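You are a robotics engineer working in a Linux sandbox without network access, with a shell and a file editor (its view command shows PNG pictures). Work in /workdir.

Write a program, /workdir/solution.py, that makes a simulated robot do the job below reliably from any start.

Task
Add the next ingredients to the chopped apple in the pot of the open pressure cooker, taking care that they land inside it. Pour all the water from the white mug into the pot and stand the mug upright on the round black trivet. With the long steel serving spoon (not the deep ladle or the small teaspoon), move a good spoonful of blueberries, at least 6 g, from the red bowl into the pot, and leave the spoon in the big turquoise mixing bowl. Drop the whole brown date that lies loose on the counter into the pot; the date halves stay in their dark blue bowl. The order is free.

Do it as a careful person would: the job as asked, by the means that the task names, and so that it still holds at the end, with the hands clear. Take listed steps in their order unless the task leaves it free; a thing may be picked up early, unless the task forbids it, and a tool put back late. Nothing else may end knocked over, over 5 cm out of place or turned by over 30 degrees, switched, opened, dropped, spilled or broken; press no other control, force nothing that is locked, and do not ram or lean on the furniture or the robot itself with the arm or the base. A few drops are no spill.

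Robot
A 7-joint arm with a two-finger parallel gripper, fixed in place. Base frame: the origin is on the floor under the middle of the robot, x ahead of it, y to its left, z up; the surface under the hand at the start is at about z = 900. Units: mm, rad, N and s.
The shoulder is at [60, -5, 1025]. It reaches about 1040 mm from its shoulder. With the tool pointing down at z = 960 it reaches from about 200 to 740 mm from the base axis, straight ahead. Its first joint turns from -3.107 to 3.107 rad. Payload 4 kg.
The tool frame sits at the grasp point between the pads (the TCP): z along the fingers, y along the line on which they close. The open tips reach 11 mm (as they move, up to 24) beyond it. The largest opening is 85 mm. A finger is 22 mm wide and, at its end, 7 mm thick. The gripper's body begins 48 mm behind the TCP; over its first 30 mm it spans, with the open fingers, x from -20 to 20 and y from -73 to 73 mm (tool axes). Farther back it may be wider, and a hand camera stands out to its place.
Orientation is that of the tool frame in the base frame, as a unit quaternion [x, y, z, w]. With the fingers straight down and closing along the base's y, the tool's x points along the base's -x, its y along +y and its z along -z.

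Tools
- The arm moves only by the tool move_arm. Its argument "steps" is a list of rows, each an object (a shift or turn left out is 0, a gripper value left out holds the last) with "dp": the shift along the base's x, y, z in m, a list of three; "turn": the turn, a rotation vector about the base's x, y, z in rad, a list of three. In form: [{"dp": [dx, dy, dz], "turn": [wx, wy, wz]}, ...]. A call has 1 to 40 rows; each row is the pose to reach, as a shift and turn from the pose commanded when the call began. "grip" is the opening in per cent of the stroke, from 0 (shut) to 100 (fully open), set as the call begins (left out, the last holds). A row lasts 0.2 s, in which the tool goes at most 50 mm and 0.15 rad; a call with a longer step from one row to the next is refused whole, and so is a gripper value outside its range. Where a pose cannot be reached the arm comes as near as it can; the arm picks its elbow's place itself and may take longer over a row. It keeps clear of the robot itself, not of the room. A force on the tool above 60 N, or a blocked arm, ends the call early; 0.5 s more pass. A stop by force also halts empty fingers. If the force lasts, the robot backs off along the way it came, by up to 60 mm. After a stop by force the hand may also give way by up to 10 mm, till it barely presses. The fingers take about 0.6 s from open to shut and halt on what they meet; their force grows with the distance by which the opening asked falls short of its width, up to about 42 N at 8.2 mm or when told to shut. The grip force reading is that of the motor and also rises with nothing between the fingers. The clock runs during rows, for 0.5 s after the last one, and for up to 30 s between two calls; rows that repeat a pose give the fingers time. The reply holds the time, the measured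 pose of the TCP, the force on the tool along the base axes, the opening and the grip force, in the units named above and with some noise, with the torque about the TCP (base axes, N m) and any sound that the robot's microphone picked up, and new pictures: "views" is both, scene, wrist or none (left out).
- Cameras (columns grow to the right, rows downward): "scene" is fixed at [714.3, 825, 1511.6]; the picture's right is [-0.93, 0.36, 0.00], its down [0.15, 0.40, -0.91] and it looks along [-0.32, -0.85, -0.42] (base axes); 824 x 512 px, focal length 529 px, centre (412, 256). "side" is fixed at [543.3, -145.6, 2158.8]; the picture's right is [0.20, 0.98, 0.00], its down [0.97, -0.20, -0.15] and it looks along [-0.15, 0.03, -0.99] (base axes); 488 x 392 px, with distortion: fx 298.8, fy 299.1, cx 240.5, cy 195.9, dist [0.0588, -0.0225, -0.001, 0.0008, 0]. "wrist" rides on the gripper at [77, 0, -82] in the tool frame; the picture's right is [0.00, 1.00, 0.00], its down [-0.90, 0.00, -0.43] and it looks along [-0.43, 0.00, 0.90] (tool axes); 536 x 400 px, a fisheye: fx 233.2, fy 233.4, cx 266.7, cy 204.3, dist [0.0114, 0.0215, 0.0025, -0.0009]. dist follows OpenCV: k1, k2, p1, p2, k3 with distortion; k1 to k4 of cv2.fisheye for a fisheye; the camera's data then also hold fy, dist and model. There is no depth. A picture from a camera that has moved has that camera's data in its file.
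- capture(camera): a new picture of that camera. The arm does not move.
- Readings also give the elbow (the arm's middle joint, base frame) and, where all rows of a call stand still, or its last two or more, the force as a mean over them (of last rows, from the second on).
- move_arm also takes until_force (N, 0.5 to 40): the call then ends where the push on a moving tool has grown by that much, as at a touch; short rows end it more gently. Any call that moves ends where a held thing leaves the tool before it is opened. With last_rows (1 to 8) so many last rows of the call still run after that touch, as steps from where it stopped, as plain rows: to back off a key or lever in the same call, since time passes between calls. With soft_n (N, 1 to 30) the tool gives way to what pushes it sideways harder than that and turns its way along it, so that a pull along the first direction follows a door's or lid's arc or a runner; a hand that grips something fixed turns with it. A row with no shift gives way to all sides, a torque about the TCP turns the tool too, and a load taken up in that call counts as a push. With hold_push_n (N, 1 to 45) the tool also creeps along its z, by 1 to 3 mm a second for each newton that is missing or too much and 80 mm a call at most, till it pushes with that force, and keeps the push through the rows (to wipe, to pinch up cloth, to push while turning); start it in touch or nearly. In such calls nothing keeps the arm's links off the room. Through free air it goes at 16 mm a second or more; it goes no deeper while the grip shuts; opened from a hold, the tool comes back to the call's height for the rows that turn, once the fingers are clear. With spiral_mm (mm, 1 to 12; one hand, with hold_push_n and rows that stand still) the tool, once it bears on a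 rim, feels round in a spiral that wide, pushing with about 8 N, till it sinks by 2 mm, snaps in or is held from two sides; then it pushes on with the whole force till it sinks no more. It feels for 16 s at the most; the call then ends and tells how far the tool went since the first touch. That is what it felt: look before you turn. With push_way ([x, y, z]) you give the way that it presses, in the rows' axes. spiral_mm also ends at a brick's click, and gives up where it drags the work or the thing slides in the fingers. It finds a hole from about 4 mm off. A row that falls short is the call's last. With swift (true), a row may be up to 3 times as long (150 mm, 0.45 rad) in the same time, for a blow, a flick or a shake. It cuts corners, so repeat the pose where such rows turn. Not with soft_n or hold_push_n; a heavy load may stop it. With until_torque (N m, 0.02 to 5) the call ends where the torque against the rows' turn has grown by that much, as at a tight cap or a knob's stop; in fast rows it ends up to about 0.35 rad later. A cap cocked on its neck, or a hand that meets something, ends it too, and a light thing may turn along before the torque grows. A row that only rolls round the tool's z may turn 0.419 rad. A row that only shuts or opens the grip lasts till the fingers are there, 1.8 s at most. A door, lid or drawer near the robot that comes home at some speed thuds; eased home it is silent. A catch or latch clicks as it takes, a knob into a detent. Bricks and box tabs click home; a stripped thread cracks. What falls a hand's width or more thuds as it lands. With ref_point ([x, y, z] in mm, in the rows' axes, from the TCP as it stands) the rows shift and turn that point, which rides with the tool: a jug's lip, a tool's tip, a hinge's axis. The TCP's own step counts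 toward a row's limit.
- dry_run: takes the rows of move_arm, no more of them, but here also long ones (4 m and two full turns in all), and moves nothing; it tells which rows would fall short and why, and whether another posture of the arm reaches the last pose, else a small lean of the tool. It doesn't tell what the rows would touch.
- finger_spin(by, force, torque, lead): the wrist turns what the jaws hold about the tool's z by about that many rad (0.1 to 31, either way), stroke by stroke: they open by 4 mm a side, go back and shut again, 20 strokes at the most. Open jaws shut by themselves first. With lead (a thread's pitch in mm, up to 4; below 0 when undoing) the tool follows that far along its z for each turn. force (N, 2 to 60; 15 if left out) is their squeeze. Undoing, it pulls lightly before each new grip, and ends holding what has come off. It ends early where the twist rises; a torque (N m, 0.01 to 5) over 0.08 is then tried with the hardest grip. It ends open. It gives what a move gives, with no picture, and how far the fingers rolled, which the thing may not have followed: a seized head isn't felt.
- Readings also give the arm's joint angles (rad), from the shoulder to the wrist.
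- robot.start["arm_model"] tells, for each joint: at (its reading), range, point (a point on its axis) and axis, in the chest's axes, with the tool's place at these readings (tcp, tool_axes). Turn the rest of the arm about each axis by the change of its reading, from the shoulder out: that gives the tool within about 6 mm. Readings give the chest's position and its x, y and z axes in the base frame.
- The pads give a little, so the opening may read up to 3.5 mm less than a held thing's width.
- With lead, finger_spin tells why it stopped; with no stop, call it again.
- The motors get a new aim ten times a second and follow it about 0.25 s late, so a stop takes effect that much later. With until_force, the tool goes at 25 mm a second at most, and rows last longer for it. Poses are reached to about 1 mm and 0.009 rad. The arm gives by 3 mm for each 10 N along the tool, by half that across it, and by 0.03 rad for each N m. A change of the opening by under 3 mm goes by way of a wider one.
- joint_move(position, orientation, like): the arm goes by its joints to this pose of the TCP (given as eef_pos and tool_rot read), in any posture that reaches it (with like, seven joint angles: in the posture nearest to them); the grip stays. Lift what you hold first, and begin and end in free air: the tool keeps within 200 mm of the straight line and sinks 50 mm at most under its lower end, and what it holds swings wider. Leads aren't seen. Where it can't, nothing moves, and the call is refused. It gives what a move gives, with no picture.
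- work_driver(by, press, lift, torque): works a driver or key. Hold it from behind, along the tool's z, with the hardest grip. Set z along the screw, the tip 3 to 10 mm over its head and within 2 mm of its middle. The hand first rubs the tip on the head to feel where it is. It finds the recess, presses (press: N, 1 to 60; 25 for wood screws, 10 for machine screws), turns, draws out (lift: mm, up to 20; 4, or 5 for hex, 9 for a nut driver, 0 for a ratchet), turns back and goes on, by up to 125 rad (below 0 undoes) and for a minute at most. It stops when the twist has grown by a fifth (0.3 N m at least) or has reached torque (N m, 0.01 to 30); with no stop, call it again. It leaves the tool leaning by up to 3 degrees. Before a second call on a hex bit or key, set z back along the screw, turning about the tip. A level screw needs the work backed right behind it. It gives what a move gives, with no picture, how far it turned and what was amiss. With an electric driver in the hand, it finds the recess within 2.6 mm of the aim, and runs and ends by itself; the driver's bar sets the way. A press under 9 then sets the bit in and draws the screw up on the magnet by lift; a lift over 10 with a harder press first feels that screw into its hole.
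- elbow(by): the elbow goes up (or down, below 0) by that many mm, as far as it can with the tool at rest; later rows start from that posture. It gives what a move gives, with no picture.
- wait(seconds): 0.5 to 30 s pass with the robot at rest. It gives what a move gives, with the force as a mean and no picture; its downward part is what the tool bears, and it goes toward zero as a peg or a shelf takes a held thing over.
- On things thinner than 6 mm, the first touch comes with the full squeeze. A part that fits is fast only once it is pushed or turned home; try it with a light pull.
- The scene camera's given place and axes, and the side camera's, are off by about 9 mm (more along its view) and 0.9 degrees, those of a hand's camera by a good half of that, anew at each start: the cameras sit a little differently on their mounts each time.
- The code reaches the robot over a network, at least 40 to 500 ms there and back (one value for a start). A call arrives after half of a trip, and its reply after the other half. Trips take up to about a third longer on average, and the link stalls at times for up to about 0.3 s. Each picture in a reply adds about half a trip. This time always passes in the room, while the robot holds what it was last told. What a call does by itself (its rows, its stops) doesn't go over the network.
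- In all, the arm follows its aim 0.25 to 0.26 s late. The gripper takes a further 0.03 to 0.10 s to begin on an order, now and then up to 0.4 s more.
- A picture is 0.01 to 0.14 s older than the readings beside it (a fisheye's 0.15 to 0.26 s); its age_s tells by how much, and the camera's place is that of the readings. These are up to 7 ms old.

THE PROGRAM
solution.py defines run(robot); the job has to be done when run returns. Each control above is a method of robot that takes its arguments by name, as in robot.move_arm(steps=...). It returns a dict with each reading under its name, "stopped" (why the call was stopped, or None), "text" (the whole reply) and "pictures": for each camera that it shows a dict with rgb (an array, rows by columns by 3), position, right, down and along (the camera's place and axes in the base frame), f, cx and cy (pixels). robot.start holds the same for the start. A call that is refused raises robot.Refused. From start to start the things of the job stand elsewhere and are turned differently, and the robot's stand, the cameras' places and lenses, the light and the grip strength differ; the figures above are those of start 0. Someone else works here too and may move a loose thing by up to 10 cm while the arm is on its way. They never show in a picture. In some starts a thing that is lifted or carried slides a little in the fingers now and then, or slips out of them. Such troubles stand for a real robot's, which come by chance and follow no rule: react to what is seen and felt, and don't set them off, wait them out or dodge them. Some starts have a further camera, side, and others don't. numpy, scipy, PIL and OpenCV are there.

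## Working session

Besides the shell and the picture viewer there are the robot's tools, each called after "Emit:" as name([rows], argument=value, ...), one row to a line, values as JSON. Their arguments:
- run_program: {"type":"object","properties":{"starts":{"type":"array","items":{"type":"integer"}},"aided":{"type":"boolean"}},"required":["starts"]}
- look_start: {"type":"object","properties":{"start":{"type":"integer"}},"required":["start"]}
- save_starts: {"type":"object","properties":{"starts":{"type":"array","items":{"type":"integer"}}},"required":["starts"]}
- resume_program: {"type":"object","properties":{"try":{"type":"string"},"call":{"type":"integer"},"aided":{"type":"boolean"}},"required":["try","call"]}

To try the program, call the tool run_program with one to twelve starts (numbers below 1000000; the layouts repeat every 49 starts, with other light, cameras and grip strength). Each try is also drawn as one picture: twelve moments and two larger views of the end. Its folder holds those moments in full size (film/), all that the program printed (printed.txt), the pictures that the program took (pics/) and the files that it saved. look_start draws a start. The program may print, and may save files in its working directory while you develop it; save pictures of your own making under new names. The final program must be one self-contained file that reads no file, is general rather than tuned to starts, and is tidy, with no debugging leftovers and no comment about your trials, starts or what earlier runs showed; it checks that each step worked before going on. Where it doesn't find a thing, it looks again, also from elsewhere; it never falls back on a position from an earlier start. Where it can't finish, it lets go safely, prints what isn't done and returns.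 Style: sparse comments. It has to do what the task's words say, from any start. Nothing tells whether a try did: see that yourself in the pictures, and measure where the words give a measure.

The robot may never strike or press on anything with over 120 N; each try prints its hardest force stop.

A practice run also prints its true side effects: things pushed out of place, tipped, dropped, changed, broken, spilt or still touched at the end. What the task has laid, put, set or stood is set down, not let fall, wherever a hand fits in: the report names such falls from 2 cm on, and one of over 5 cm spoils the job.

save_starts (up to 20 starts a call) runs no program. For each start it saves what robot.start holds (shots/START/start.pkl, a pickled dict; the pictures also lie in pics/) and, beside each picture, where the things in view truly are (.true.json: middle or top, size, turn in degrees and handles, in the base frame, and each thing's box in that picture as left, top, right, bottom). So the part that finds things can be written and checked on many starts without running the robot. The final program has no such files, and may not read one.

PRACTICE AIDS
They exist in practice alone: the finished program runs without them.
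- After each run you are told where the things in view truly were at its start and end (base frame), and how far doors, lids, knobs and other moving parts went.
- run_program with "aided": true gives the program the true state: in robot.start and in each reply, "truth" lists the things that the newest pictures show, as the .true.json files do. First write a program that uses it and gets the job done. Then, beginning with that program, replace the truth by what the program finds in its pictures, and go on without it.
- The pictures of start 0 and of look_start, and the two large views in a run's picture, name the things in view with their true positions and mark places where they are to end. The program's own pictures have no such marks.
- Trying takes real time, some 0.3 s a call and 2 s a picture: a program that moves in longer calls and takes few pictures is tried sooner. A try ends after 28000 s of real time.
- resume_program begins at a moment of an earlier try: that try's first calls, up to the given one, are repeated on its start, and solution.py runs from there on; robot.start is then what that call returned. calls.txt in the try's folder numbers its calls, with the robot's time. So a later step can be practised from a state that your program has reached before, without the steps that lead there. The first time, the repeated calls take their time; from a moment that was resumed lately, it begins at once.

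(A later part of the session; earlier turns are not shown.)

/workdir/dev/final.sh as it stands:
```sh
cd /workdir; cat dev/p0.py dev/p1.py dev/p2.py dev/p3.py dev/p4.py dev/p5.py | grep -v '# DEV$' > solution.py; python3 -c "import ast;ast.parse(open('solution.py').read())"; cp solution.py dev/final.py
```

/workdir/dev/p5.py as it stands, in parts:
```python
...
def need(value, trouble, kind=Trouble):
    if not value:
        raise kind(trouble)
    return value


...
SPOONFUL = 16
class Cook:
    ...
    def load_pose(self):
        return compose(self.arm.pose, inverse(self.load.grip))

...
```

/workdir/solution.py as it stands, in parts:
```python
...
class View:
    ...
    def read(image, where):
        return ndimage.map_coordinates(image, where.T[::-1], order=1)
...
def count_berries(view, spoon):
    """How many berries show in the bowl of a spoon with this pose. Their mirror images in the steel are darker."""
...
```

```bash
cd /workdir && sed -n 420,860p solution.py
```

```text
    return points, normals / np.linalg.norm(normals, axis=1, keepdims=True)


def oval(a, b, z, n=72):
    t = np.arange(n) * 2 * np.pi / n
    return outline(a * np.cos(t), b * np.sin(t), z)


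def spoon_outline(first=-SPOON_TIP, inset=0.0):
    s = np.r_[-134, -132, np.arange(-128, 50, 6), 89 + np.cos(np.linspace(2.7, 0.1, 22)) * np.linspace(37.5, 45, 22)]
    s = s[s >= first]
    w, z = spoon_half_width(s), spoon_height(s)
    points, normals = outline(np.r_[s, s[::-1]], np.r_[-w, w[::-1]], np.r_[z, z[::-1]])
    return points - inset * normals, normals


def ring(inner, outer, stretch=1.0):
    return lambda x, y: (np.hypot(x / stretch, y) >= inner) & (np.hypot(x / stretch, y) <= outer)


def spoon_part(first, last):
    return lambda x, y: (np.abs(y) < spoon_half_width(x)) & (x >= first) & (x <= last)


def spoon_border(x, y):
    def within(margin):
        return (np.abs(y) < spoon_half_width(x * SPOON_TIP / (SPOON_TIP + margin)) + margin) & (np.abs(x) < SPOON_TIP + margin)
    return within(14) & ~within(4)


# height and size of the top, turns to try, (colour, weight, area) of its look, colour inside its edge, that edge, least score
Shape = namedtuple('Shape', 'z size turns areas edge_tone edge least')
SHAPES = {
    'mug': Shape(MUG_HEIGHT, 52, [0], [('white', 1, ring(32, 39)), ('steel', 0.3, ring(0, 25)), ('white', -0.3, ring(0, 20)),
                                       ('white', -0.8, ring(42, 50))], 'white', oval(39.3, 39.3, MUG_HEIGHT), 0.45),
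    'date': Shape(10, 38, rad(np.arange(0, 180, 15)), [('brown', 1, ring(0, 11.5, 1.75)), ('brown', -0.7, ring(15, 21, 1.6)),
                                                       ('foreign', -1, ring(15, 21, 1.6))], 'brown', oval(21.5, 12.3, 10, 36), 0.3),
    'spoon': Shape(14, 150, rad(np.arange(0, 360, 4)), [('steel', 0.55, spoon_part(-134, 50)), ('steel', 0.45, spoon_part(50, 134)),
                                                        ('foreign', -1, spoon_border)], 'steel', spoon_outline(), 0.45),
    'trivet': Shape(15, 106, [0], [('iron', 0.8, ring(82, 90)), ('iron', 0.3, ring(0, 80)), ('iron', -1, ring(94, 104))],
                    'iron', oval(89.5, 89.5, 15), 0.45),
    'red bowl': Shape(54, 100, [0], [('red', 1, ring(72, 86)), ('red', -0.5, ring(0, 30)), ('red', -0.7, ring(90, 99))],
                      'red', oval(87, 87, 54), 0.5),
    'mixing bowl': Shape(85, 120, [0], [('teal', 1, ring(70, 104)), ('teal', -0.7, ring(108, 118))], 'teal', oval(105, 105, 85), 0.5),
    'pot': Shape(POT_HEIGHT, 118, [0], [('black', 1, ring(102, 116)), ('black', -0.7, ring(0, 98)), ('apple', 0.5, ring(0, 85))],
                 'light', oval(99, 99, POT_HEIGHT), 0.35),
}
Place = namedtuple('Place', 'p yaw score pitch', defaults=[0.0])


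def tone_maps(views, names, points):
    """Colours at the points, averaged over the views that show them, steep views counting most."""
    total, weight = 0, 0
    for v in views:
        ray = v.pose()[0] - points
        layers = v.sample(np.dstack([v.open] + [v.tone(n) for n in names]), points)
        w = (layers[..., :1] > 0.99) * (ray[..., 2:] ** 2 / (ray ** 2).sum(-1, keepdims=True)) ** 2
        total, weight = total + w * layers[..., 1:], weight + w
    return (total / (weight + 1e-6)).astype(np.float32), weight[..., 0]


def search(views, name, centre, reach, least=None, taken=()):
    """The best match of a thing's look within reach of the centre, at its height and not inside a taken tube, or None."""
    shape = SHAPES[name]
    step = 3.0 if reach > 300 else 2.0
    points = grid(centre, reach + shape.size, step, centre[2] + shape.z)
    names = sorted({area[0] for area in shape.areas})
    maps = tone_maps(views, names, points)[0]
    for x, y, _, radius, top in taken:
        if top > shape.z + centre[2] - COUNTER:
            maps[np.hypot(points[..., 0] - x, points[..., 1] - y) < radius] = 0
    local = grid([0, 0], shape.size, step, 0)
    n = len(local) // 2
    points = points[n:-n, n:-n]
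    far = np.hypot(points[..., 0] - centre[0], points[..., 1] - centre[1]) > reach
    best = Place(None, 0, -1)
    for yaw in shape.turns:
        x, y, _ = np.moveaxis(local @ rz(yaw), -1, 0)
        pattern = np.zeros(x.shape + (len(names),), np.float32)
        for colour, weight, area in shape.areas:
            pattern[..., names.index(colour)] += weight * area(x, y) / area(x, y).sum()
        score = cv2.matchTemplate(maps.reshape(maps.shape[:2] + (-1,)), pattern, cv2.TM_CCORR) - far
        if score.max() > best.score:
            best = Place(at(points[np.unravel_index(score.argmax(), score.shape)], centre[2]), yaw, float(score.max()))
    return best if best.score >= (least or shape.least) else None


def edge_score(view, colour, points, normals, blur):
    """How much stronger a colour is just inside an outline than just outside it."""
    pixels = view.project(points)
    across = view.project(points + normals) - pixels
    across *= blur / (np.linalg.norm(across, axis=1, keepdims=True) + 1e-9)

    def read(image, where):
        return ndimage.map_coordinates(image, where.T[::-1], order=1)
    seen = read(view.open, pixels)
    step = read(view.tone(colour), pixels - across) - read(view.tone(colour), pixels + across)
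    return (step * seen).sum() / max(seen.sum(), 0.4 * len(seen))


def contrast(view, points, normals, blur, clear):
    """How clear an edge of any colour lies along each of several outlines."""
    pixels = view.project(points)
    across = view.project(points + normals) - pixels
    across *= blur / np.linalg.norm(across, axis=-1, keepdims=True)
    inner, outer = (cv2.remap(view.log, (pixels + side * across).astype(np.float32), None, cv2.INTER_LINEAR) for side in (-1, 1))
    return np.tanh(np.linalg.norm(inner - outer, axis=-1) / clear).mean(-1)


def climb(score, steps, blurs=(4.0, 1.8)):
    x = np.zeros(len(steps))
    for blur in blurs:
        simplex = x + np.vstack([np.zeros(len(x)), np.diag(steps) * blur / 4])
        result = minimize(lambda x: -score(x, blur), x, method='Nelder-Mead',
                          options={'initial_simplex': simplex, 'xatol': 0.02, 'fatol': 1e-4, 'maxfev': 300})
        x = result.x
    return x, -result.fun


def refine(view, name, place):
    """Move a thing's outline onto its edge in the picture."""
    shape = SHAPES[name]
    points, normals = shape.edge
    turning = len(shape.turns) > 1

    def pose(x):
        return place.p + at(x, 0), place.yaw + (x[2] / shape.size if turning else 0)

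    def score(x, blur):
        p, yaw = pose(x)
        R = rz(yaw)
        return edge_score(view, shape.edge_tone, p + points @ R.T, normals @ R.T, blur)
    x, best = climb(score, [3.0] * (2 + turning))
    return Place(*pose(x), best)


def propped_spoon(views, dropped):
    """The spoon by its handle's edges, at any height and pitch below where it was dropped; None unless it lies propped up."""
    points, normals = spoon_outline()
    points, normals = points[points[:, 0] < 60], normals[points[:, 0] < 60]
    under = at(dropped.p, COUNTER)

    def scores(x, blur, every=1):
        turns = Rotation.from_euler('ZY', x[:, 3:] / 100 + [dropped.yaw, 0]).as_matrix().transpose(0, 2, 1)
        moved = under + x[:, None, :3] + points[::every] @ turns
        return np.mean([contrast(v, moved, normals[::every] @ turns, blur, 0.7) for v in views], axis=0)

    def polish(start):
        x, score = climb(lambda x, blur: scores((start + x)[None], blur)[0], [8.0] * 5)
        x += start
        return Place(under + x[:3], dropped.yaw + x[3] / 100, score, x[4] / 100)
    starts = np.random.default_rng(0).uniform([-40, -40, 0, -30, -40], [40, 40, dropped.p[2] - COUNTER + 15, 30, 80], (30000, 5))
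    best = max(map(polish, starts[scores(starts, 5, 3).argsort()[-15:]]), key=lambda place: place.score)
    return best if best.score > 0.6 and best.p[2] > COUNTER + 8 else None


def best_bearing(views, colour, place, inside, outside):
    """The turn about a place that brings the inside points onto a colour and the outside points off it."""
    yaws = rad(np.arange(0, 360, 2))
    turns = Rotation.from_rotvec(np.outer(yaws, UP)).as_matrix()
    score = 0
    for sign, points in ((1, inside), (-1, outside)):
        maps, weight = tone_maps(views, [colour], place.p + np.einsum('aij,nj->ani', turns, points))
        seen = weight > 0
        score = score + sign * (maps[..., 0] * seen).sum(1) / np.maximum(seen.sum(1), 0.3 * len(points))
    score = ndimage.uniform_filter1d(score, 3, mode='wrap')
    return place._replace(yaw=yaws[score.argmax()])


def mug_handle(views, mug):
    x, z = np.array([46, 52, 58, 64, 69, 72]), np.array([84, 85, 84, 79, 70, 58])

    def strips(*offsets):
        return np.vstack([np.column_stack([x, 0 * x + y, z]) for y in offsets])
    return best_bearing(views, 'white', mug, strips(-4, 0, 4), strips(-14, -11, 11, 14))


def cooker_lid(views, pot):
    def disc(*radii):
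        y, z, _ = np.vstack([oval(r, r, 0, 36)[0] for r in radii]).T
        return np.column_stack([140 + 0.17 * z, y, 328 + z])
    return best_bearing(views, 'white', pot, disc(40, 80, 100, 112), disc(132, 145))


def share(view, colour, centre, radius):
    """The share of a level disc that has a colour, so far as the picture shows the disc."""
    points = grid(centre, radius, 2.0, centre[2])
    seen = view.sample(view.open, points) * (np.linalg.norm(points - centre, axis=-1) < radius)
    return float((view.sample(view.tone(colour), points) * seen).sum() / max(seen.sum(), 1))


def count_berries(view, spoon):
    """How many berries show in the bowl of a spoon with this pose. Their mirror images in the steel are darker."""
    points = grid([91, 0], 45, 0.5, 17)
    s, y, _ = np.moveaxis(points, -1, 0)
    rgb = cv2.GaussianBlur(view.sample(view.rgb, spoon[0] + points @ spoon[1].T), (0, 0), 1.2)
    r, g, b = np.moveaxis(rgb + 6, -1, 0)
    purple = np.clip((np.sqrt(r * b) / g - 1.1) / 0.15, 0, 1) * np.clip(rgb.mean(-1) / 20 - 1, 0, 1)
    purple = cv2.GaussianBlur(purple * ((np.abs(y) < spoon_half_width(s) - 3) & (s > 58) & (s < 132)), (0, 0), 4)
    count = 0
    while purple.max() > 0.25:
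        cv2.circle(purple, cv2.minMaxLoc(purple)[3], 16, 0, -1)
        count += 1
    return count


# ---------------------------------------------------------------- planning

DATE_OPENING, SPOON_OPENING, LAY_PITCH, CARRY_PITCH, HANDLE_SLOPE = 52, 34, 33, -7, 0.15
# The way of the spoon's tip through the berries: ahead of the bowl's middle, above the counter, and the spoon's pitch.
SCOOP = [(45, 110, 0), (40, 70, 8), (20, 45, 30), (-25, 35, 58), (-28, 12, 58), (5, 11, 44), (40, 12, 31), (54, 15, 26),
         (62, 24, 21), (68, 35, 15), (73, 48, 9), (62, 68, 0), (50, 95, -5), (45, 135, CARRY_PITCH)]
# Each thing as upright tubes in its own frame: x, y, inner radius, outer radius, height.
TUBES = {
    'mug': [(0, 0, 0, 40, 95), (50, 0, 0, 9, 88), (68, 0, 0, 9, 88)],
    'date': [(-9, 0, 0, 13, 19), (9, 0, 0, 13, 19)],
    'spoon': [(s, 0, 0, spoon_half_width(s) + 3, spoon_height(s) + 2) for s in range(-126, 120, 18)],
    'trivet': [(0, 0, 0, 90, TRIVET_HEIGHT)],
    'red bowl': [(0, 0, 76, 88, 55), (0, 0, 0, 80, 26)],
    'mixing bowl': [(0, 0, 94, 106, 86), (0, 0, 80, 106, 40)],
    'pot': [(0, 0, 88, 137, POT_HEIGHT + 2), (0, 0, 0, 155, 190), (-130, 0, 0, 40, 220)]
    + [(163, y, 0, 35, 335 + np.sqrt(121 ** 2 - (1.2 * y) ** 2)) for y in range(-100, 101, 25)],
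}
BODIES = {
    'date': np.vstack([oval(21, 12, z, 10)[0] for z in (0, 19)]),
    'spoon': np.vstack([spoon_outline()[0][::2], oval(26, 17, 4, 12)[0] + [90, 0, 0], [[92, 0, 0]]]),
    'mug': np.vstack([oval(39, 39, z, 16)[0] for z in (0, 32, 64, 95)] + [box_points((48, 77, -7, 7, 12, 87), 20)]),
}
# What shows of a held thing: its outlines, the contrast of a clear edge, the least score,
# how far under the TCP the pads hold it, and how far it may slide (along, up, aside, pitch, roll).
Rims = namedtuple('Rims', 'outlines contrast least depth slides')
RIMS = {'spoon': Rims([spoon_outline(30, 0.4)], 0.7, 0.58, 15, (8, 3, 1.5, 90, 14)),
        'mug': Rims([oval(r, r, z, 36) for r, z in ((39.3, 95), (36.3, 95), (35, 6))], 0.25, 0.6, 0, (9, 45, 2, 25, 0.5))}
# A held thing, with the tool's pose in the thing's frame, now and as it was taken.
Load = namedtuple('Load', 'name grip first', defaults=[None])
Plan = namedtuple('Plan', 'cost poses load', defaults=[None])


def frame(place):
    return place.p, rz(place.yaw) @ ry(place.pitch)


def load_points(load):
    """A held thing's surface in the tool frame."""
    return (BODIES[load.name] - load.grip[0]) @ load.grip[1]


def carried(width, load):
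    return np.vstack([hand_points(width)] + ([load_points(load)] if load else []))


def refit(view, load, pose):
    """The load as a picture shows it, for it may have slid or turned between the pads; None if the picture is unclear."""
    rims, (p, R) = RIMS[load.name], load.first
    pivot = p - rims.depth * UP
    points, normals = (np.vstack(part) for part in zip(*rims.outlines))
    points, normals, axle = (points - pivot) @ R, normals @ R, (pivot - p) @ R
    ways = np.array([np.cross(R[:, 1], UP), UP, R[:, 1]]) @ R
    handle = ry(-HANDLE_SLOPE)[:, 0] @ R

    def tilts(slides):
        return turn(np.outer(slides[:, 3] / 100, [0, 1, 0])) @ turn(np.outer(slides[:, 4] / 30, handle))

    def scores(slides, blur):
        turns = (pose[1] @ tilts(slides)).transpose(0, 2, 1)
        moved = pose[0] + pose[1] @ axle + (points + (slides[:, :3] @ ways)[:, None]) @ turns
        return contrast(view, moved, normals @ turns, blur, rims.contrast) - 0.05 * ((slides / rims.slides) ** 2).sum(1)
    along, up, _, _, roll = (np.arange(-(n // step), n // step + 1) * step for n, step in zip(rims.slides, (1, 3, 1, 1, 4)))
    coarse = np.array(list(product(along, up, [0], np.arange(-64, 33, 2), roll)))
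    start = coarse[scores(coarse, 2.5).argmax()]
    x, score = climb(lambda x, blur: scores((start + x)[None], blur)[0], [2.0] * 5, (2.5, 1.5))
    x += start
    x[4] *= abs(x[4]) > 6
    tilt = tilts(x[None])[0]
    grip = inverse((axle + tilt @ (x[:3] @ ways - pivot @ R), tilt @ R.T))
    return load._replace(grip=grip) if score > rims.least else None


def low_grip(x, height, width, heading, lean):
    """A grip on something flat, with the pads just off the counter."""
    z = 2.5 + fingertip(width) * np.cos(lean) + 11 * np.sin(lean)
    return at([x, 0] - (z - height) * np.tan(lean) * flat(heading)[:2], z), tool(heading, lean)


class Room:
    """Where things stand, and which ways of doing a step keep the hand clear of them."""

    def __init__(self, arm):
        self.arm, self.places, self.clutter, self.tried = arm, {}, [], []

    def tubes(self, skip):
        tubes = self.clutter + [(*self.arm.shoulder[:2], 0, 60, 250)]
        for name, place in self.places.items():
            if name not in skip:
                for x, y, inner, outer, top in TUBES[name]:
                    x, y, top = place.p + frame(place)[1] @ [x, y, top] - COUNTER * UP
                    tubes.append((x, y, inner, outer, top))
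        return np.array(tubes)

    def clearance(self, points, tubes, enough):
        points = points[points[:, 2].argsort()] - [0, 0, COUNTER]
        outside = np.maximum(points[:, :2].min(0) - tubes[:, :2], tubes[:, :2] - points[:, :2].max(0)).max(1)
        for x, y, inner, outer, top in tubes[(outside < tubes[:, 3] + enough) & (tubes[:, 4] + enough > points[0, 2])]:
            low = points[:np.searchsorted(points[:, 2], top + enough)]
            r = np.hypot(low[:, 0] - x, low[:, 1] - y)
            side = np.maximum(np.maximum(inner - r, r - outer), 0)
            enough = np.hypot(side, np.maximum(low[:, 2] - top, 0)).min(initial=enough)
        return enough

    def choose(self, plans, width, skip=(), enough=15.0, spare=0.08, then=None):
        """The plan that does best on its own cost, clearance, ease for the arm and not having been tried; None if none is safe."""
        tubes = self.tubes(skip)
        best = Plan(np.inf, None)
        for plan in sorted(plans, key=lambda plan: plan.cost):
            if plan.cost >= best.cost:
                break
            postures = [self.arm.posture(*pose) for pose in plan.poses]
            if not all(posture and posture.margin > spare for posture in postures):
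                continue
            strains = [(0.2 - s.margin, 0.35 - s.bend, -0.15 - s.q[1], 0.55 - s.q[3]) for s in postures]
            strain = np.max(strains, axis=0).clip(0) @ [60, 10, 15, 30]
            cost = plan.cost + strain + 5 * sum(apart(plan.poses[0], pose) < 60 for pose in self.tried)
            if cost >= best.cost:
                continue
            body = carried(width, plan.load)
            room = min(self.clearance(np.vstack([p + body @ R.T for p, R in plan.poses]), tubes, enough),
                       self.clearance(np.vstack([np.linspace(s.wrist, s.elbow, 6) for s in postures]), tubes, enough + 60) - 60)
            cost += 30 * (1 - room / enough)
            if room > 3 and cost < best.cost:
                cost += then(plan) if then else 0
                best = plan._replace(cost=cost) if cost < best.cost else best
        return best if best.poses else None

    def headings(self, name, step=15):
        """Headings at a thing, with a small cost for turning away from the radial one."""
        radial = self.arm.azimuth(self.places[name].p)
        return [(radial + rad(a), abs(a) / 30) for a in range(-165, 166, step)]

    def route(self, end, load):
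        """A way to a pose: up, in toward the base if need be, round, out and down."""
        def moved(pose, z, radius=np.inf):
            r = min(gap(self.arm.shoulder, pose[0]), radius)
            return at(self.arm.shoulder + r * flat(self.arm.azimuth(pose[0])), z), pose[1]
        plans, start, width = [], self.arm.pose, round(self.arm.width)
        levels = []
        for p, R in (start, end):
            lowest = p[2] + (carried(width, load) @ R[2]).min() - COUNTER
            lifts = {max(height - lowest, 0) for height in (70, 110, 180, 240, 290, 340)}
            levels.append([(p[2] + lift, lift / 300 + max(110 - lowest - lift, 0) / 3) for lift in lifts])
        for (a, up), (b, down), (i, radius) in product(*levels, enumerate((np.inf, 540, 450, 380))):
            stops = [moved(start, a), moved(start, a, radius), moved(end, b, radius), moved(end, b)]
            poses = stops[:1] + [pose for pair in zip(stops, stops[1:]) for pose in self.arm.arc(*pair)]
            plans.append(Plan(up + down + 0.4 * i, poses, load))
        plan = self.choose(plans, width, enough=45, spare=0)
        return plan and plan.poses + [end]

    def viewpoint(self, name, load, level):
        """A pose that shows a thing, clear of the fingers and of what they hold."""
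        shape, plans = SHAPES[name], []
        target = self.places[name].p + shape.z * UP
        leans = [angles(load.grip[1])[1]] if level else rad([15, 35, 55])
        distance, low = 200 + shape.size, 0.5 - shape.size / (200 + shape.size)
        sights = [(-np.sin(low), 0, np.cos(low))]
        if load and load.name in RIMS:
            distance, sights = distance + 65, [(-0.1, -0.55, 0.83), (-0.1, 0.55, 0.83)]
        for (heading, cost), lean, sight, more in product(self.headings(name, 30), leans, sights, (0, 60, 120)):
            R = tool(heading, lean)
            p = target - R @ (CAMERA_AT + np.multiply(sight, distance + more))
            plans.append(Plan(cost + 3 * lean + more / 30, [(p, R)], load))
        return self.choose(plans, round(self.arm.width), enough=40)

    # Each plan below starts at a pose from which the camera sees its thing, and which is free from above.

    def take_date(self):
        plans = []
        for side, skew, lean in product((0, 180), (0, -15, 15, -30, 30), (0, 15, 30)):
            grip = low_grip(0, 10, 23, rad(side + skew), rad(lean))
            pose = compose(frame(self.places['date']), grip)
            turned = abs(wrap(angles(pose[1])[0] - self.arm.azimuth(pose[0])))
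            plans.append(Plan(abs(skew) / 4 + lean / 8 + turned, [shifted(pose, z * UP) for z in (70, 35, 0)]))
        return self.choose(plans, DATE_OPENING, ['date'])

    def set_down(self, load, origin):
        """Level, at or near the place where the thing was taken."""
        plans, inward = [], bearing(origin[0], self.places['pot'].p)
        for shift, aside, yaw in product((0, 35), (0, -40, 40), (0, -12, 12, -24, 24)):
            pose = compose((origin[0] + shift * flat(inward + rad(aside)), rz(rad(yaw)) @ origin[1]), load.grip)
            plans.append(Plan((shift + abs(aside) + abs(yaw)) / 10, [shifted(pose, z * UP) for z in (80, 10)], load))
        return self.choose(plans, round(self.arm.width), spare=0)

    def drop_date(self, load):
        plans = []
        for (heading, cost), lean, z in product(self.headings('pot'), (35, 45, 55, 65), (235, 250, 270)):
            pose = pinned(np.array([0, 0, 15.0]), self.places['pot'].p + z * UP, tool(heading, rad(lean)))
            before = shifted(pose, 110 * UP - 110 * flat(heading))
            plans.append(Plan(cost + z / 8 + lean / 20, [before, shifted(pose, 40 * UP - 30 * flat(heading)), pose], load))
        return self.choose(plans, DATE_OPENING)

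    def press_spoon(self):
        spoon, plans = self.places['spoon'], []
        for (heading, cost), lean in product(self.headings('spoon'), (0, 20)):
            pose = pinned(np.array([-11 * (lean > 0), 0, fingertip(0)]), spoon.p - 112 * flat(spoon.yaw), tool(heading, rad(lean)))
            plans.append(Plan(cost + lean / 10, [shifted(pose, z * UP) for z in (60, 0)]))
        return self.choose(plans, 0, ['spoon'])

    def take_spoon(self):
        """A skewed grip is the last resort: it turns the spoon, which then rolls on its bowl."""
        plans, spoon = [], self.places['spoon']
        leans, spots = ((35, 0), (30, 2), (25, 5), (20, 8), (14, 25), (8, 40)), range(-45, 31, 5) if spoon.pitch else [5]
        for (lean, cost), skew, s in product(leans, (0, -9, 9, -18, 18), spots):
            pose = compose(frame(spoon), low_grip(s, spoon_height(s), 9, rad(skew), rad(lean)))
            plans.append(Plan(cost + 5 * abs(skew) + abs(s - 5), [shifted(pose, z * UP) for z in (80, 40, 0)]))
        return self.choose(plans, SPOON_OPENING, ['spoon'], enough=7 if spoon.pitch else 15)

    def spoon_poses(self, load, name, heading, steps, point=(SPOON_TIP, 0, 19.5)):
        """Tool poses for steps of the spoon's tip: how far ahead of a thing's middle, how high, pitch and roll."""
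        return [compose(pinned(np.array(point), self.places[name].p + x * flat(heading) + z * UP,
                               rz(heading) @ ry(rad(pitch)) @ rx(rad(roll))), load.grip) for x, z, pitch, roll in steps]

    def scoop(self, load):
        steps = [(x, z, pitch, 0) for x, z, pitch in SCOOP]
        plans = [Plan(cost, self.spoon_poses(load, 'red bowl', heading, steps), load) for heading, cost in self.headings('red bowl')]
        return self.choose(plans, 10, ['red bowl'])

    def tip_spoon(self, load):
        plans = []
        for (heading, cost), side, (x, nose) in product(self.headings('pot'), (-1, 1), ((0, 0), (-15, 0), (-25, -8))):
            for z in (245, 260, 275):
                steps = [(x - 130, 285, CARRY_PITCH, 0), (x - 60, 280, CARRY_PITCH, 0), (x, 265, nose, 0)]
                steps += [(x, z, nose + 30 * (roll / 90) ** 2, side * roll) for roll in range(18, 91, 18)]
                plans.append(Plan(cost + (z - 245 - x) / 5, self.spoon_poses(load, 'pot', heading, steps, (90, 0, 15)), load))
        return self.choose(plans, 10)

    def lay_spoon(self, load):
        """The handle sticks out over the rim, and should be out of the way of the mug on the trivet."""
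        plans, trivet = [], self.places.get('trivet')
        steps = [(30, 150, 15, 0), (45, 70, LAY_PITCH, 0), (50, 32, LAY_PITCH, 0), (50, 6, LAY_PITCH, 0)]
        for heading, cost in self.headings('mixing bowl'):
            end = self.places['mixing bowl'].p - 190 * flat(heading)
            crowding = max(200 - gap(end, trivet.p), 0) / 10 if trivet else 0
            plans.append(Plan(cost + crowding, self.spoon_poses(load, 'mixing bowl', heading, steps), load))
```

```bash
cd /workdir && sed -n 860,1320p solution.py
```

```text
            plans.append(Plan(cost + crowding, self.spoon_poses(load, 'mixing bowl', heading, steps), load))
        return self.choose(plans, SPOON_OPENING, ['mixing bowl'])

    def take_mug(self):
        """The pads go on the mug's body, with its handle beyond them or under the palm."""
        mug, plans = frame(self.places['mug']), []
        grips = [(a, lean, 71, abs(a) / 15 + abs(lean - 55) / 5) for a in range(-54, 55, 9) for lean in (45, 55, 65)]
        grips += [(180 + a, 50, 78, 8 + abs(a) / 10) for a in range(-20, 21, 10)]
        for a, lean, z, cost in grips:
            pose = compose(mug, (at(-2 * flat(rad(a)), z), tool(rad(a), rad(lean))))
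            back = -flat(angles(pose[1])[0])
            turned = abs(wrap(angles(pose[1])[0] - self.arm.azimuth(pose[0])))
            plans.append(Plan(cost + 2 * turned, [shifted(pose, d * back + z * UP) for d, z in ((60, 50), (42, 6), (0, 0))]))

        def rest(plan):
            load = Load('mug', compose(inverse(mug), plan.poses[-1]))
            pour, stand = self.pour(load), self.stand_mug(load)
            return 0.3 * (pour.cost + stand.cost) if pour and stand else np.inf
        return self.choose(plans, 85, ['mug'], then=rest)

    def pour(self, load):
        """The lip stays over the pot's middle, and is a part of the rim away from both the fingers and the handle."""
        plans, ahead, tilts = [], angles(load.grip[1])[0], rad(np.arange(0, 137, 17))
        lifts = np.maximum(MUG_HEIGHT * np.cos(tilts) - 27, 0) + np.maximum(-110 * np.cos(tilts) - 27, 0)
        for (heading, cost), side, short, z in product(self.headings('pot')[6:-6], (-60, -72, 60, 72), (0, 20), (270, 290, 310)):
            lip, way = ahead + rad(side), heading + rad(side)
            if abs(wrap(lip)) > rad(55):
                spot = self.places['pot'].p - 10 * flat(way) - short * flat(heading)
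                poses = [compose(pinned(at(MUG_RADIUS * flat(lip), MUG_HEIGHT), spot + (z + lift) * UP,
                                        rz(way) @ ry(tilt) @ rz(-lip)), load.grip) for tilt, lift in zip(tilts, lifts)]
                cost += (z - 270 + short + abs(side) - 60) / 4
                poses.insert(0, shifted(poses[0], -150 * flat(heading)))
                plans += [Plan(cost, poses, load), Plan(cost + 25, poses[:-1], load)]
        return self.choose(plans, 78, ['mug'])

    def stand_mug(self, load):
        plans, ahead = [], angles(load.grip[1])[0]
        steps = ((250, 90), (60, 60), (0, 40), (0, 12), (0, 0))
        for (heading, cost), aside in product(self.headings('trivet'), (0, -45, 45)):
            pose = compose((self.places['trivet'].p + TRIVET_HEIGHT * UP, rz(heading - ahead)), load.grip)
            poses = [shifted(pose, z * UP - d * flat(heading + rad(aside))) for d, z in steps]
            plans.append(Plan(cost + abs(aside) / 45, poses, load))
        return self.choose(plans, 85, ['mug', 'trivet'], enough=25)


# ---------------------------------------------------------------- the job

class Trouble(Exception):
    pass


class NoWay(Trouble):
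    pass


def need(value, trouble, kind=Trouble):
    if not value:
        raise kind(trouble)
    return value


# opening round the thing, those to try on it (a date is soft), the widths it may have, and the least slide that is acted on
Grasp = namedtuple('Grasp', 'opening squeezes least most play')
GRASPS = {'date': Grasp(DATE_OPENING, [21, 19, 17], 16, 34, None), 'spoon': Grasp(SPOON_OPENING, [0], 1, 22, 5),
          'mug': Grasp(85, [0], 68, 83, 7)}
# places to look from: azimuth, radius, height, turn of the heading, lean
LOOK_ROUND = [(a, 400, 350, 0, 20) for a in (60, 25, -10, -45, -80)] + [(a, 400, 350, 0, 50) for a in (-45, 0, 45)]
LOOK_AGAIN = [(a, 340, 400, 0, 5) for a in (-100, -60, -20, 20, 60)] + [(a, 380, 420, 0, 42) for a in (55, 15, -25, -70)]
# round a dropped spoon: how far to its side, how far short of it, lean
LOOK_DOWN = [(-130, 100, 20), (0, 190, 35), (130, 100, 20), (0, 40, 15)]
# berries to move; one weighs about half a gram
SPOONFUL = 16


class Cook:
    def __init__(self, robot):
        self.robot, self.arm = robot, Arm(robot)
        self.room = Room(self.arm)
        self.mount = np.zeros(6)
        self.load, self.filled = None, False
        self.view, self.origin, self.dropped, self.way_in = None, None, None, []
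        self.on_spoon, self.in_pot, self.full_weight = 0, 0, None

    # moving

    def holds(self, name, force=1.0):
        return GRASPS[name].least < self.arm.width < GRASPS[name].most and self.arm.reply['finger_force'] > force

    def load_pose(self):
        return compose(self.arm.pose, inverse(self.load.grip))

    def on_edge(self):
        return self.load.name == 'spoon' and self.arm.width < 5

    def note_release(self):
        """The load is to be looked for below the hand; a spoon let go above the counter may end up propped on something."""
        (p, R), name = self.load_pose(), self.load.name
        self.room.places[name] = Place(at(p, COUNTER), bearing([0, 0], R[:, 0]), 0)
        self.dropped = self.room.places[name]._replace(p=p) if name == 'spoon' and p[2] > COUNTER + 20 else None

    def check(self, free=True):
        if not free:
            self.arm.wait(0.6)
        if self.load and not self.holds(self.load.name):
            self.note_release()
            name, spilt, self.load, self.filled = self.load.name, self.filled, None, False
            raise Trouble('the %s slipped out%s' % (name, ' and may have spilt' if spilt else ''))
        need(free, 'the arm was stopped')

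    def move(self, poses, speed=120.0, spin=0.45, **options):
        if self.arm.reply['elbow'][2] < COUNTER + 220:
            self.arm.raise_elbow()
        self.check(self.arm.move(poses, speed, spin, **options))

    def feel(self, poses, force=2.5):
        """Move gently; true if something was touched on the way."""
        free = self.arm.move(poses, 25, 0.25, ramp=0, until_force=force)
        if not free:
            self.arm.wait(0.6)
        self.check()
        return not free

    def travel(self, pose, then=()):
        if apart(pose, self.arm.pose) > 40:
            poses = need(self.room.route(pose, self.load), 'there is no free way', NoWay)
            if self.filled and self.load.name == 'spoon' and self.arm.reaches(poses + list(then)):
                return self.move(poses, hold=1)
            if poses[0][0][2] > self.arm.p[2] + 2:
                self.move(poses[:1])
            self.arm.raise_elbow()
            for hop in self.arm.hops(poses[:-1]):
                self.check(self.arm.jump(*hop))
        self.move([pose], hold=1)

    def back_out(self):
        """Return along the way by which the hand came to a thing."""
        poses, self.way_in = self.way_in, []
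        if poses:
            nearest = np.argmin([apart(pose, self.arm.pose) for pose in poses])
            self.move(poses[max(nearest - 1, 0)::-1], 90, hold=1)

    # looking

    def picture(self):
        held = [load_points(self.load)] if self.load else []
        self.view = View(self.robot.capture(camera='wrist')['pictures']['wrist'], self.mount, self.arm.width, held)
        return self.view

    def sweep(self, stops):
        views = []
        for azimuth, radius, height, heading, lean in stops:
            lean = angles(self.load.grip[1])[1] if self.filled else rad(lean)
            pose = at(self.arm.shoulder + radius * flat(rad(azimuth)), COUNTER + height), tool(rad(azimuth + heading), lean)
            with suppress(NoWay, self.robot.Refused):
                if self.room.places:
                    self.travel(pose)
                else:
                    self.check(self.arm.jump(*pose))
                    self.arm.wait(0.5)
                views.append(self.picture())
        return views or [self.picture()]

    def locate(self, views, name, centre=None, reach=None):
        if centre is None:
            centre, reach = at(self.arm.shoulder, COUNTER), 950 if name == 'pot' else 800
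        place = search(views, name, centre, reach, taken=self.room.tubes([name]))
        if place:
            if len(views) == 1:
                place = refine(views[0], name, place)
            finder = {'mug': mug_handle, 'pot': cooker_lid}.get(name)
            self.room.places[name] = finder(views, place) if finder else place
        return place

    def survey(self):
        """Look over the counter, calibrate the camera on these views, and locate everything."""
        views = []
        for stops in (LOOK_ROUND, LOOK_AGAIN):
            views += self.sweep(stops)
            pot = search(views, 'pot', at(self.arm.shoulder, COUNTER), 950)
            if pot:
                a = np.degrees(self.arm.azimuth(pot.p))
                views += self.sweep([(a - 45, 450, 250, 75, 15), (a - 25, 360, 250, 0, 0), (a - 30, 420, 250, -75, 15)])
                agreeing = calibrate(views, self.mount)
                if all([self.locate(views, name) for name in SHAPES]) and agreeing > 150:
                    return
        need('pot' in self.room.places, 'the pot was not found')

    def find_propped_spoon(self):
        p = self.dropped.p
        azimuth, radius, height = self.arm.azimuth(p), gap(self.arm.shoulder, p), max(p[2] - COUNTER + 130, 210)
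        views = self.sweep([(np.degrees(azimuth + side / radius), radius - back, height, 0, lean) for side, back, lean in LOOK_DOWN])
        place = propped_spoon(views, self.dropped)
        self.room.places['spoon'] = place or self.dropped._replace(p=at(p, COUNTER))
        self.dropped = place and self.dropped
        return place

    def find(self, name):
        """Look for a thing where it was last seen, then from elsewhere, and then all over the counter."""
        if name == 'spoon' and self.dropped and self.find_propped_spoon():
            return
        for attempt in range(3):
            if attempt == 2 or name not in self.room.places:
                need(self.locate(self.sweep(LOOK_AGAIN), name), 'the %s was not found' % name)
            with suppress(NoWay):
                pose = need(self.room.viewpoint(name, self.load, self.filled), 'there is no viewpoint', NoWay).poses[0]
                self.room.tried.append(pose)
                self.travel(pose)
                if self.locate([self.picture()], name, self.room.places[name].p, 140):
                    self.room.tried.pop()
                    return
        raise Trouble('the %s was not found' % name)

    def confirm(self, name, leeway=8):
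        """A thing's place in a new picture, or None if it is not where it was."""
        old = self.room.places[name]
        view = self.picture()
        new = old if old.pitch else refine(view, name, old)
        return new if new.score > 0.22 and gap(new.p, old.p) < leeway else None

    def note_slide(self):
        """Correct the grip and the way ahead if the last picture shows the load to have slid; gives how far it has."""
        old = self.load
        new = old and old.name in RIMS and not self.on_edge() and refit(self.view, old, self.arm.pose)
        slide = np.linalg.norm(load_points(new) - load_points(old), axis=1).max() if new else 0
        if new and slide > GRASPS[old.name].play:
            self.load = new
            self.way_in[:] = [compose(compose(pose, inverse(old.grip)), new.grip) for pose in self.way_in]
        return slide

    def approach(self, name, planner):
        """Go to the start of a plan for a thing and look again from there; gives the plan's poses."""
        if name not in self.room.places:
            self.find(name)
        for _ in range(4):
            poses = need(planner(), 'there is no room at the ' + name).poses
            self.travel(poses[0], poses[1:])
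            place = self.confirm(name)
            if place:
                change = compose(frame(place), inverse(frame(self.room.places[name])))
                self.room.places[name] = place
                self.way_in = [compose(change, pose) for pose in poses]
            if self.note_slide() < 25 and place and all(self.arm.posture(*pose) for pose in self.way_in):
                return self.way_in
            self.way_in = []
            if not place:
                self.find(name)
        raise Trouble('the %s is not where it was' % name)

    # handling

    def level_spoon(self):
        """It may lie rolled on its bowl, and would then turn over in the grip. Pressing its handle's flat end sets it level."""
        plan = self.room.press_spoon()
        if plan:
            self.arm.grip(0)
            self.travel(plan.poses[0])
            self.way_in = plan.poses
            self.feel(plan.poses[1:], 5)
            self.back_out()
            self.arm.grip(SPOON_OPENING)

    def take(self, name):
        if name == 'mug' and 'trivet' not in self.room.places:
            self.find('trivet')
        self.arm.grip(GRASPS[name].opening)
        self.find(name)
        found = self.room.places[name]
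        if name == 'spoon' and not found.pitch:
            self.level_spoon()
        poses = self.approach(name, getattr(self.room, 'take_' + name))
        need(name != 'spoon' or gap(found.p, self.room.places[name].p) < 15, 'the spoon was moved')
        for pose in poses[1:]:
            self.feel([pose])
            need(self.confirm(name), 'the %s was moved' % name)
            need(np.linalg.norm(self.arm.p - pose[0]) < 4, 'something is in the way at the ' + name)
        for width in GRASPS[name].squeezes:
            self.arm.grip(width)
            if self.holds(name, 3.0):
                break
        need(self.holds(name), 'the %s was missed' % name)
        place = self.room.places.pop(name)
        p, R = compose(inverse(frame(place)), self.arm.pose)
        heading, lean, _ = angles(R)
        heading *= name == 'mug'
        grip = at(flat(heading) * (p @ flat(heading)), p[2]), tool(heading, lean)
        self.load, self.filled, self.way_in = Load(name, grip, grip), name == 'mug', []
        self.origin = self.origin if place.pitch else self.load_pose()
        self.move([shifted(self.arm.pose, 40 * UP)], 60, hold=1)
        if place.pitch:
            self.move([(self.arm.p + 20 * UP, rz(place.yaw) @ ry(rad(CARRY_PITCH)) @ grip[1])], 60, 0.3, hold=1)
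            self.on_spoon, self.dropped = self.berries_on_spoon(), None
            self.filled = self.on_spoon > 0
        elif name in RIMS:
            self.picture()
            self.note_slide()
        self.check_grip(10)

    def check_grip(self, sag=20):
        """Put back a mug that has sunk between the pads, or an empty spoon that sits rolled and would turn over."""
        name, (p, R), first = self.load
        rolled = name == 'spoon' and not self.filled and (abs(angles(R)[2]) > 0.05 or self.on_edge())
        if rolled or name == 'mug' and p[2] - first[0][2] > sag:
            self.put_back()
            raise Trouble('the %s sat badly between the pads' % name)

    def let_go(self):
        """Open on a load that has been set down, and lift the hand off it."""
        name, self.load, self.filled, self.way_in = self.load.name, None, False, []
        self.arm.grip(GRASPS[name].opening)
        back = -flat(angles(self.arm.R)[0]) * (name == 'mug')
        self.move([shifted(self.arm.pose, d * back + z * UP) for d, z in ((42, 8), (60, 110))], 70, hold=1)

    def put_back(self):
        """Set the load down near where it was taken, or else on what lies below it."""
        with suppress(Trouble, self.robot.Refused):
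            self.back_out()
            poses = need(self.room.set_down(self.load, self.origin), 'there is no room').poses
            if gap(self.arm.p, poses[0][0]) > 60:
                self.travel(poses[0], poses[1:])
            self.move(poses[1:], 60)
        if self.load:
            self.feel([(at(self.arm.p, COUNTER + self.load.first[0][2] - 3), self.arm.R)], 3)
            self.note_release()
            self.let_go()

    # the steps

    def brown_in_pot(self):
        return share(self.view, 'brown', self.room.places['pot'].p + APPLE_HEIGHT * UP, 60)

    def drop_date(self):
        poses = self.approach('pot', lambda: self.room.drop_date(self.load))
        before = self.brown_in_pot()
        if self.arm.move(poses[1:], 120, 0.45, hold=1):
            self.arm.grip(DATE_OPENING)
        else:
            self.arm.wait(0.6)
            need(not self.holds('date'), 'the arm was stopped')
        self.load = None
        self.back_out()
        self.picture()
        if self.brown_in_pot() < before + 0.015:
            need(not self.locate(self.sweep(LOOK_AGAIN), 'date'), 'the date missed the pot')
            print('The date does not show among the apple, but it is not on the counter.')

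    def berries_on_spoon(self):
        self.picture()
        self.note_slide()
        count = count_berries(self.view, self.load_pose())
        return count

    def scoop(self):
        poses = self.approach('red bowl', lambda: self.room.scoop(self.load))
        self.check_grip()
        for part in (poses[1:3], poses[3:4]):
            self.move(part, 80, hold=1)
            need(self.confirm('red bowl', 12), 'the red bowl was moved')
        self.feel(poses[4:5])
        self.move(poses[5:], 45, 0.4, hold=1)
        self.way_in = []
        self.on_spoon = self.berries_on_spoon()
        self.filled = self.on_spoon > 0

    def spoon_berries(self):
        for _ in range(3):
            if not self.filled or self.in_pot + self.on_spoon < SPOONFUL:
                self.scoop()
        for _ in range(3):
            poses = self.approach('pot', lambda: self.room.tip_spoon(self.load))
            self.move(poses[1:3], 80)
            self.move(poses[3:], 80, 0.35, hold=4)
            self.back_out()
            left = self.berries_on_spoon()
            self.in_pot, self.on_spoon = self.in_pot + self.on_spoon - left, left
            if not left:
                break
        self.filled = False
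        need(self.in_pot >= SPOONFUL, 'too few berries are in the pot')

    def lay_spoon(self):
        poses = self.approach('mixing bowl', lambda: self.room.lay_spoon(self.load))
        for i in (1, 2):
            self.move(poses[i:i + 1], 60, hold=1)
            need(self.confirm('mixing bowl', 12), 'the mixing bowl was moved')
            self.note_slide()
        self.feel(poses[3:])
        p, R = self.load_pose()
        self.room.clutter += [(*(p + s * R[:, 0])[:2], 0, 15, (p + s * R[:, 0])[2] + 10 - COUNTER) for s in range(-134, 0, 20)]
        self.let_go()
        bare = share(self.picture(), 'teal', self.room.places['mixing bowl'].p + 15 * UP, 70)
        need(0.5 < bare < 0.93, 'the spoon is not in the mixing bowl')

    def pour_water(self):
        poses = self.approach('pot', lambda: self.room.pour(self.load))
        self.check_grip()
        self.full_weight = self.full_weight or self.arm.weigh()
        self.move(poses[1:3], 80, 0.3)
        self.move(poses[3:8], 80, 0.18)
        self.move(poses[8:], 80, 0.3)
        self.arm.wait(7)
        self.back_out()
        weight = self.arm.weigh()
        need(weight < self.full_weight - 0.5, 'the mug has not become lighter')
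        self.filled = False

    def stand_mug(self):
        poses = self.approach('trivet', lambda: self.room.stand_mug(self.load))
        self.move(poses[1:3], 100, hold=1)
        self.picture()
        self.note_slide()
        need(self.feel([shifted(poses[-1], -15 * UP)], 3), 'the mug did not meet the trivet')
        middle = self.room.places['trivet'].p
        showing = search([self.picture()], 'trivet', middle, 120, 0.25)
        need(not showing or gap(showing.p, middle) < 35, 'the trivet was moved')
        self.let_go()
        if not self.locate([self.picture()], 'trivet', middle, 140):
            self.find('trivet')
        top = self.room.places['trivet'].p + TRIVET_HEIGHT * UP
        mug = self.locate([self.view], 'mug', top, 140)
        need(mug and gap(mug.p, top) < 45, 'the mug does not stand on the trivet')

    def attempt(self, name, step):
        """Do a step with a thing in the hand, taking it up again if need be; true if the step worked."""
        troubles, repeats = [], 0
        while len(troubles) < 6 and repeats < 3:
            try:
                self.room.tried += self.way_in[:1]
                if self.way_in and not self.load:
                    self.arm.grip(GRASPS[name].opening)
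                self.back_out()
                if not self.load:
                    if repeats == 2:
                        self.room.places.pop(name, None)
                    self.take(name)
                step()
                return True
            except (Trouble, self.robot.Refused) as trouble:
                print('Trouble:', trouble)
                troubles.append(str(trouble))
                repeats = troubles.count(str(trouble))
        self.dropped = None
        return False


def run(robot):
    cook = Cook(robot)
    jobs = {'date': [(cook.drop_date, 'drop the date into the pot')],
            'spoon': [(cook.spoon_berries, 'spoon blueberries into the pot'), (cook.lay_spoon, 'leave the spoon in the mixing bowl')],
            'mug': [(cook.pour_water, 'pour the water into the pot'), (cook.stand_mug, 'stand the mug on the trivet')]}
    try:
        cook.survey()
        for name, steps in 2 * list(jobs.items()):
            while steps and cook.attempt(name, steps[0][0]):
                steps.pop(0)
            if cook.load:
                cook.put_back()
        cook.back_out()
    except (Trouble, robot.Refused) as trouble:
        print('Trouble:', trouble)
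    left = [what for steps in jobs.values() for _, what in steps]
    print('Not done: ' + '; '.join(left) if left else 'All done.')
```

```bash
cd /workdir && grep -n '# DEV$' dev/p?.py | cut -c1-220; cat dev/mk.sh; python3 - <<'E'
import ast,re,collections
src=open('solution.py').read()
t=ast.parse(src)
defs=set()
for n in ast.walk(t):
    if isinstance(n,(ast.FunctionDef,ast.ClassDef)): defs.add(n.name)
    if isinstance(n,ast.Import):
        for a in n.names: defs.add((a.asname or a.name))
    if isinstance(n,ast.ImportFrom):
        for a in n.names: defs.add((a.asname or a.name))
for n in t.body:
    if isinstance(n,ast.Assign):
        for x in ast.walk(n.targets[0]):
            if isinstance(x,ast.Name): defs.add(x.id)
c=collections.Counter(re.findall(r'[A-Za-z_][A-Za-z_0-9]*',src))
print('used once:',[d for d in defs if c[d]<2])
for f in ast.walk(t):
    if isinstance(f,ast.FunctionDef):
        st=collections.Counter();ld=collections.Counter()
        for x in ast.walk(f):
            if isinstance(x,ast.Name):
                (st if isinstance(x.ctx,ast.Store) else ld)[x.id]+=1
        args=[a.arg for a in f.args.args]
        un=[k for k in list(st)+args if not ld[k] and k not in('_','self')]
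        if un: print(f.name,un)
attrs=collections.Counter()
stores=set()
for x in ast.walk(t):
    if isinstance(x,ast.Attribute):
        if isinstance(x.ctx,ast.Store): stores.add(x.attr)
        else: attrs[x.attr]+=1
print('attrs never read',[s for s in stores if not attrs[s]])
print(max(len(l) for l in src.splitlines()))
E
```

```text
dev/p4.py:72:    refit.score = score; refit.x = x  # DEV
dev/p5.py:104:        self.robot.note(self)  # DEV
dev/p5.py:130:            self.robot.seen(name, self.room.places[name])  # DEV
dev/p5.py:143:                self.robot.say('calib', agreeing, self.mount.round(5))  # DEV
dev/p5.py:151:        self.robot.tag = 'fallen %d' % len(self.robot.log)  # DEV
dev/p5.py:154:        self.robot.say('PROPPED', self.dropped, place, self.robot.truth.get('serving spoon'))  # DEV
dev/p5.py:163:        self.robot.tag = 'find ' + name  # DEV
dev/p5.py:181:        self.robot.seen(name, new)  # DEV
dev/p5.py:188:        if old and old.name in RIMS: self.robot.held(old, new or old, self.arm.pose, refit.score)  # DEV
dev/p5.py:201:            self.robot.tag = 'near ' + name  # DEV
dev/p5.py:221:            self.robot.tag = 'level'  # DEV
dev/p5.py:239:        self.robot.tag = 'take ' + name  # DEV
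dev/p5.py:301:        self.robot.tag = 'drop'  # DEV
dev/p5.py:311:        self.robot.say('DATE', before, self.brown_in_pot())  # DEV
dev/p5.py:320:        self.robot.say('COUNT', count)  # DEV
dev/p5.py:325:        self.robot.tag = 'scoop'  # DEV
dev/p5.py:333:        self.robot.tag = 'count'  # DEV
dev/p5.py:343:            self.robot.tag = 'tip'  # DEV
dev/p5.py:356:        self.robot.tag = 'lay'  # DEV
dev/p5.py:366:        self.robot.say('LAID', bare)  # DEV
dev/p5.py:371:        self.robot.tag = 'pour'  # DEV
dev/p5.py:378:        self.picture()  # DEV
dev/p5.py:381:        self.robot.say('WEIGHT', self.full_weight, weight)  # DEV
dev/p5.py:387:        self.robot.tag = 'stand'  # DEV
dev/p5.py:421:                self.robot.say('TROUBLE', trouble)  # DEV
dev/p5.py:422:                self.picture()  # DEV
dev/p5.py:428:    robot = Spy(robot)  # DEV
dev/p5.py:443:    finally: robot.save()  # DEV
cd /workdir; cat dev/p0.py dev/p1.py dev/p2.py dev/p3.py dev/p4.py dev/dbg.py dev/p5.py > solution.py; python3 -c "import ast;ast.parse(open('solution.py').read())"
used once: ['take_date', 'run', 'take_mug', 'take_spoon']
attrs never read []
134
```

```bash
cd /workdir && cp dev/p5.py dev/old/p5_before_tidy.py && python3 - <<'E'
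s=open('dev/p5.py').read()
old=s[s.index("        count = count_berries(self.view, self.load_pose())\n"):s.index("        return count\n")+len("        return count\n")]
print(old)
s=s.replace(old,"        self.robot.say('COUNT', count_berries(self.view, self.load_pose()))  # DEV\n        return count_berries(self.view, self.load_pose())\n")
s=s.replace("""        need(self.in_pot >= SPOONFUL, 'too few berries are in the pot')
""","""        need(self.in_pot >= SPOONFUL, 'too few berries are in the pot')
        print('About %d berries are in the pot.' % self.in_pot)
""")
s=s.replace("""        need(weight < self.full_weight - 0.5, 'the mug has not become lighter')
""","""        need(weight < self.full_weight - 0.5, 'the mug has not become lighter')
        print('About %.0f g of water are poured.' % (102 * (self.full_weight - weight)))
""")
open('dev/p5.py','w').write(s)
E
sh dev/final.sh; grep -n "print(" solution.py; sed -n '/def pour_water/,/def stand_mug/p' solution.py
```

```text
        count = count_berries(self.view, self.load_pose())
        self.robot.say('COUNT', count)  # DEV
        return count

1203:            print('The date does not show among the apple, but it is not on the counter.')
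1237:        print('About %d berries are in the pot.' % self.in_pot)
1263:        print('About %.0f g of water are poured.' % (102 * (self.full_weight - weight)))
1298:                print('Trouble:', trouble)
1319:        print('Trouble:', trouble)
1321:    print('Not done: ' + '; '.join(left) if left else 'All done.')
    def pour_water(self):
        poses = self.approach('pot', lambda: self.room.pour(self.load))
        self.check_grip()
        self.full_weight = self.full_weight or self.arm.weigh()
        self.move(poses[1:3], 80, 0.3)
        self.move(poses[3:8], 80, 0.18)
        self.move(poses[8:], 80, 0.3)
        self.arm.wait(7)
        self.back_out()
        weight = self.arm.weigh()
        need(weight < self.full_weight - 0.5, 'the mug has not become lighter')
        print('About %.0f g of water are poured.' % (102 * (self.full_weight - weight)))
        self.filled = False

    def stand_mug(self):
```

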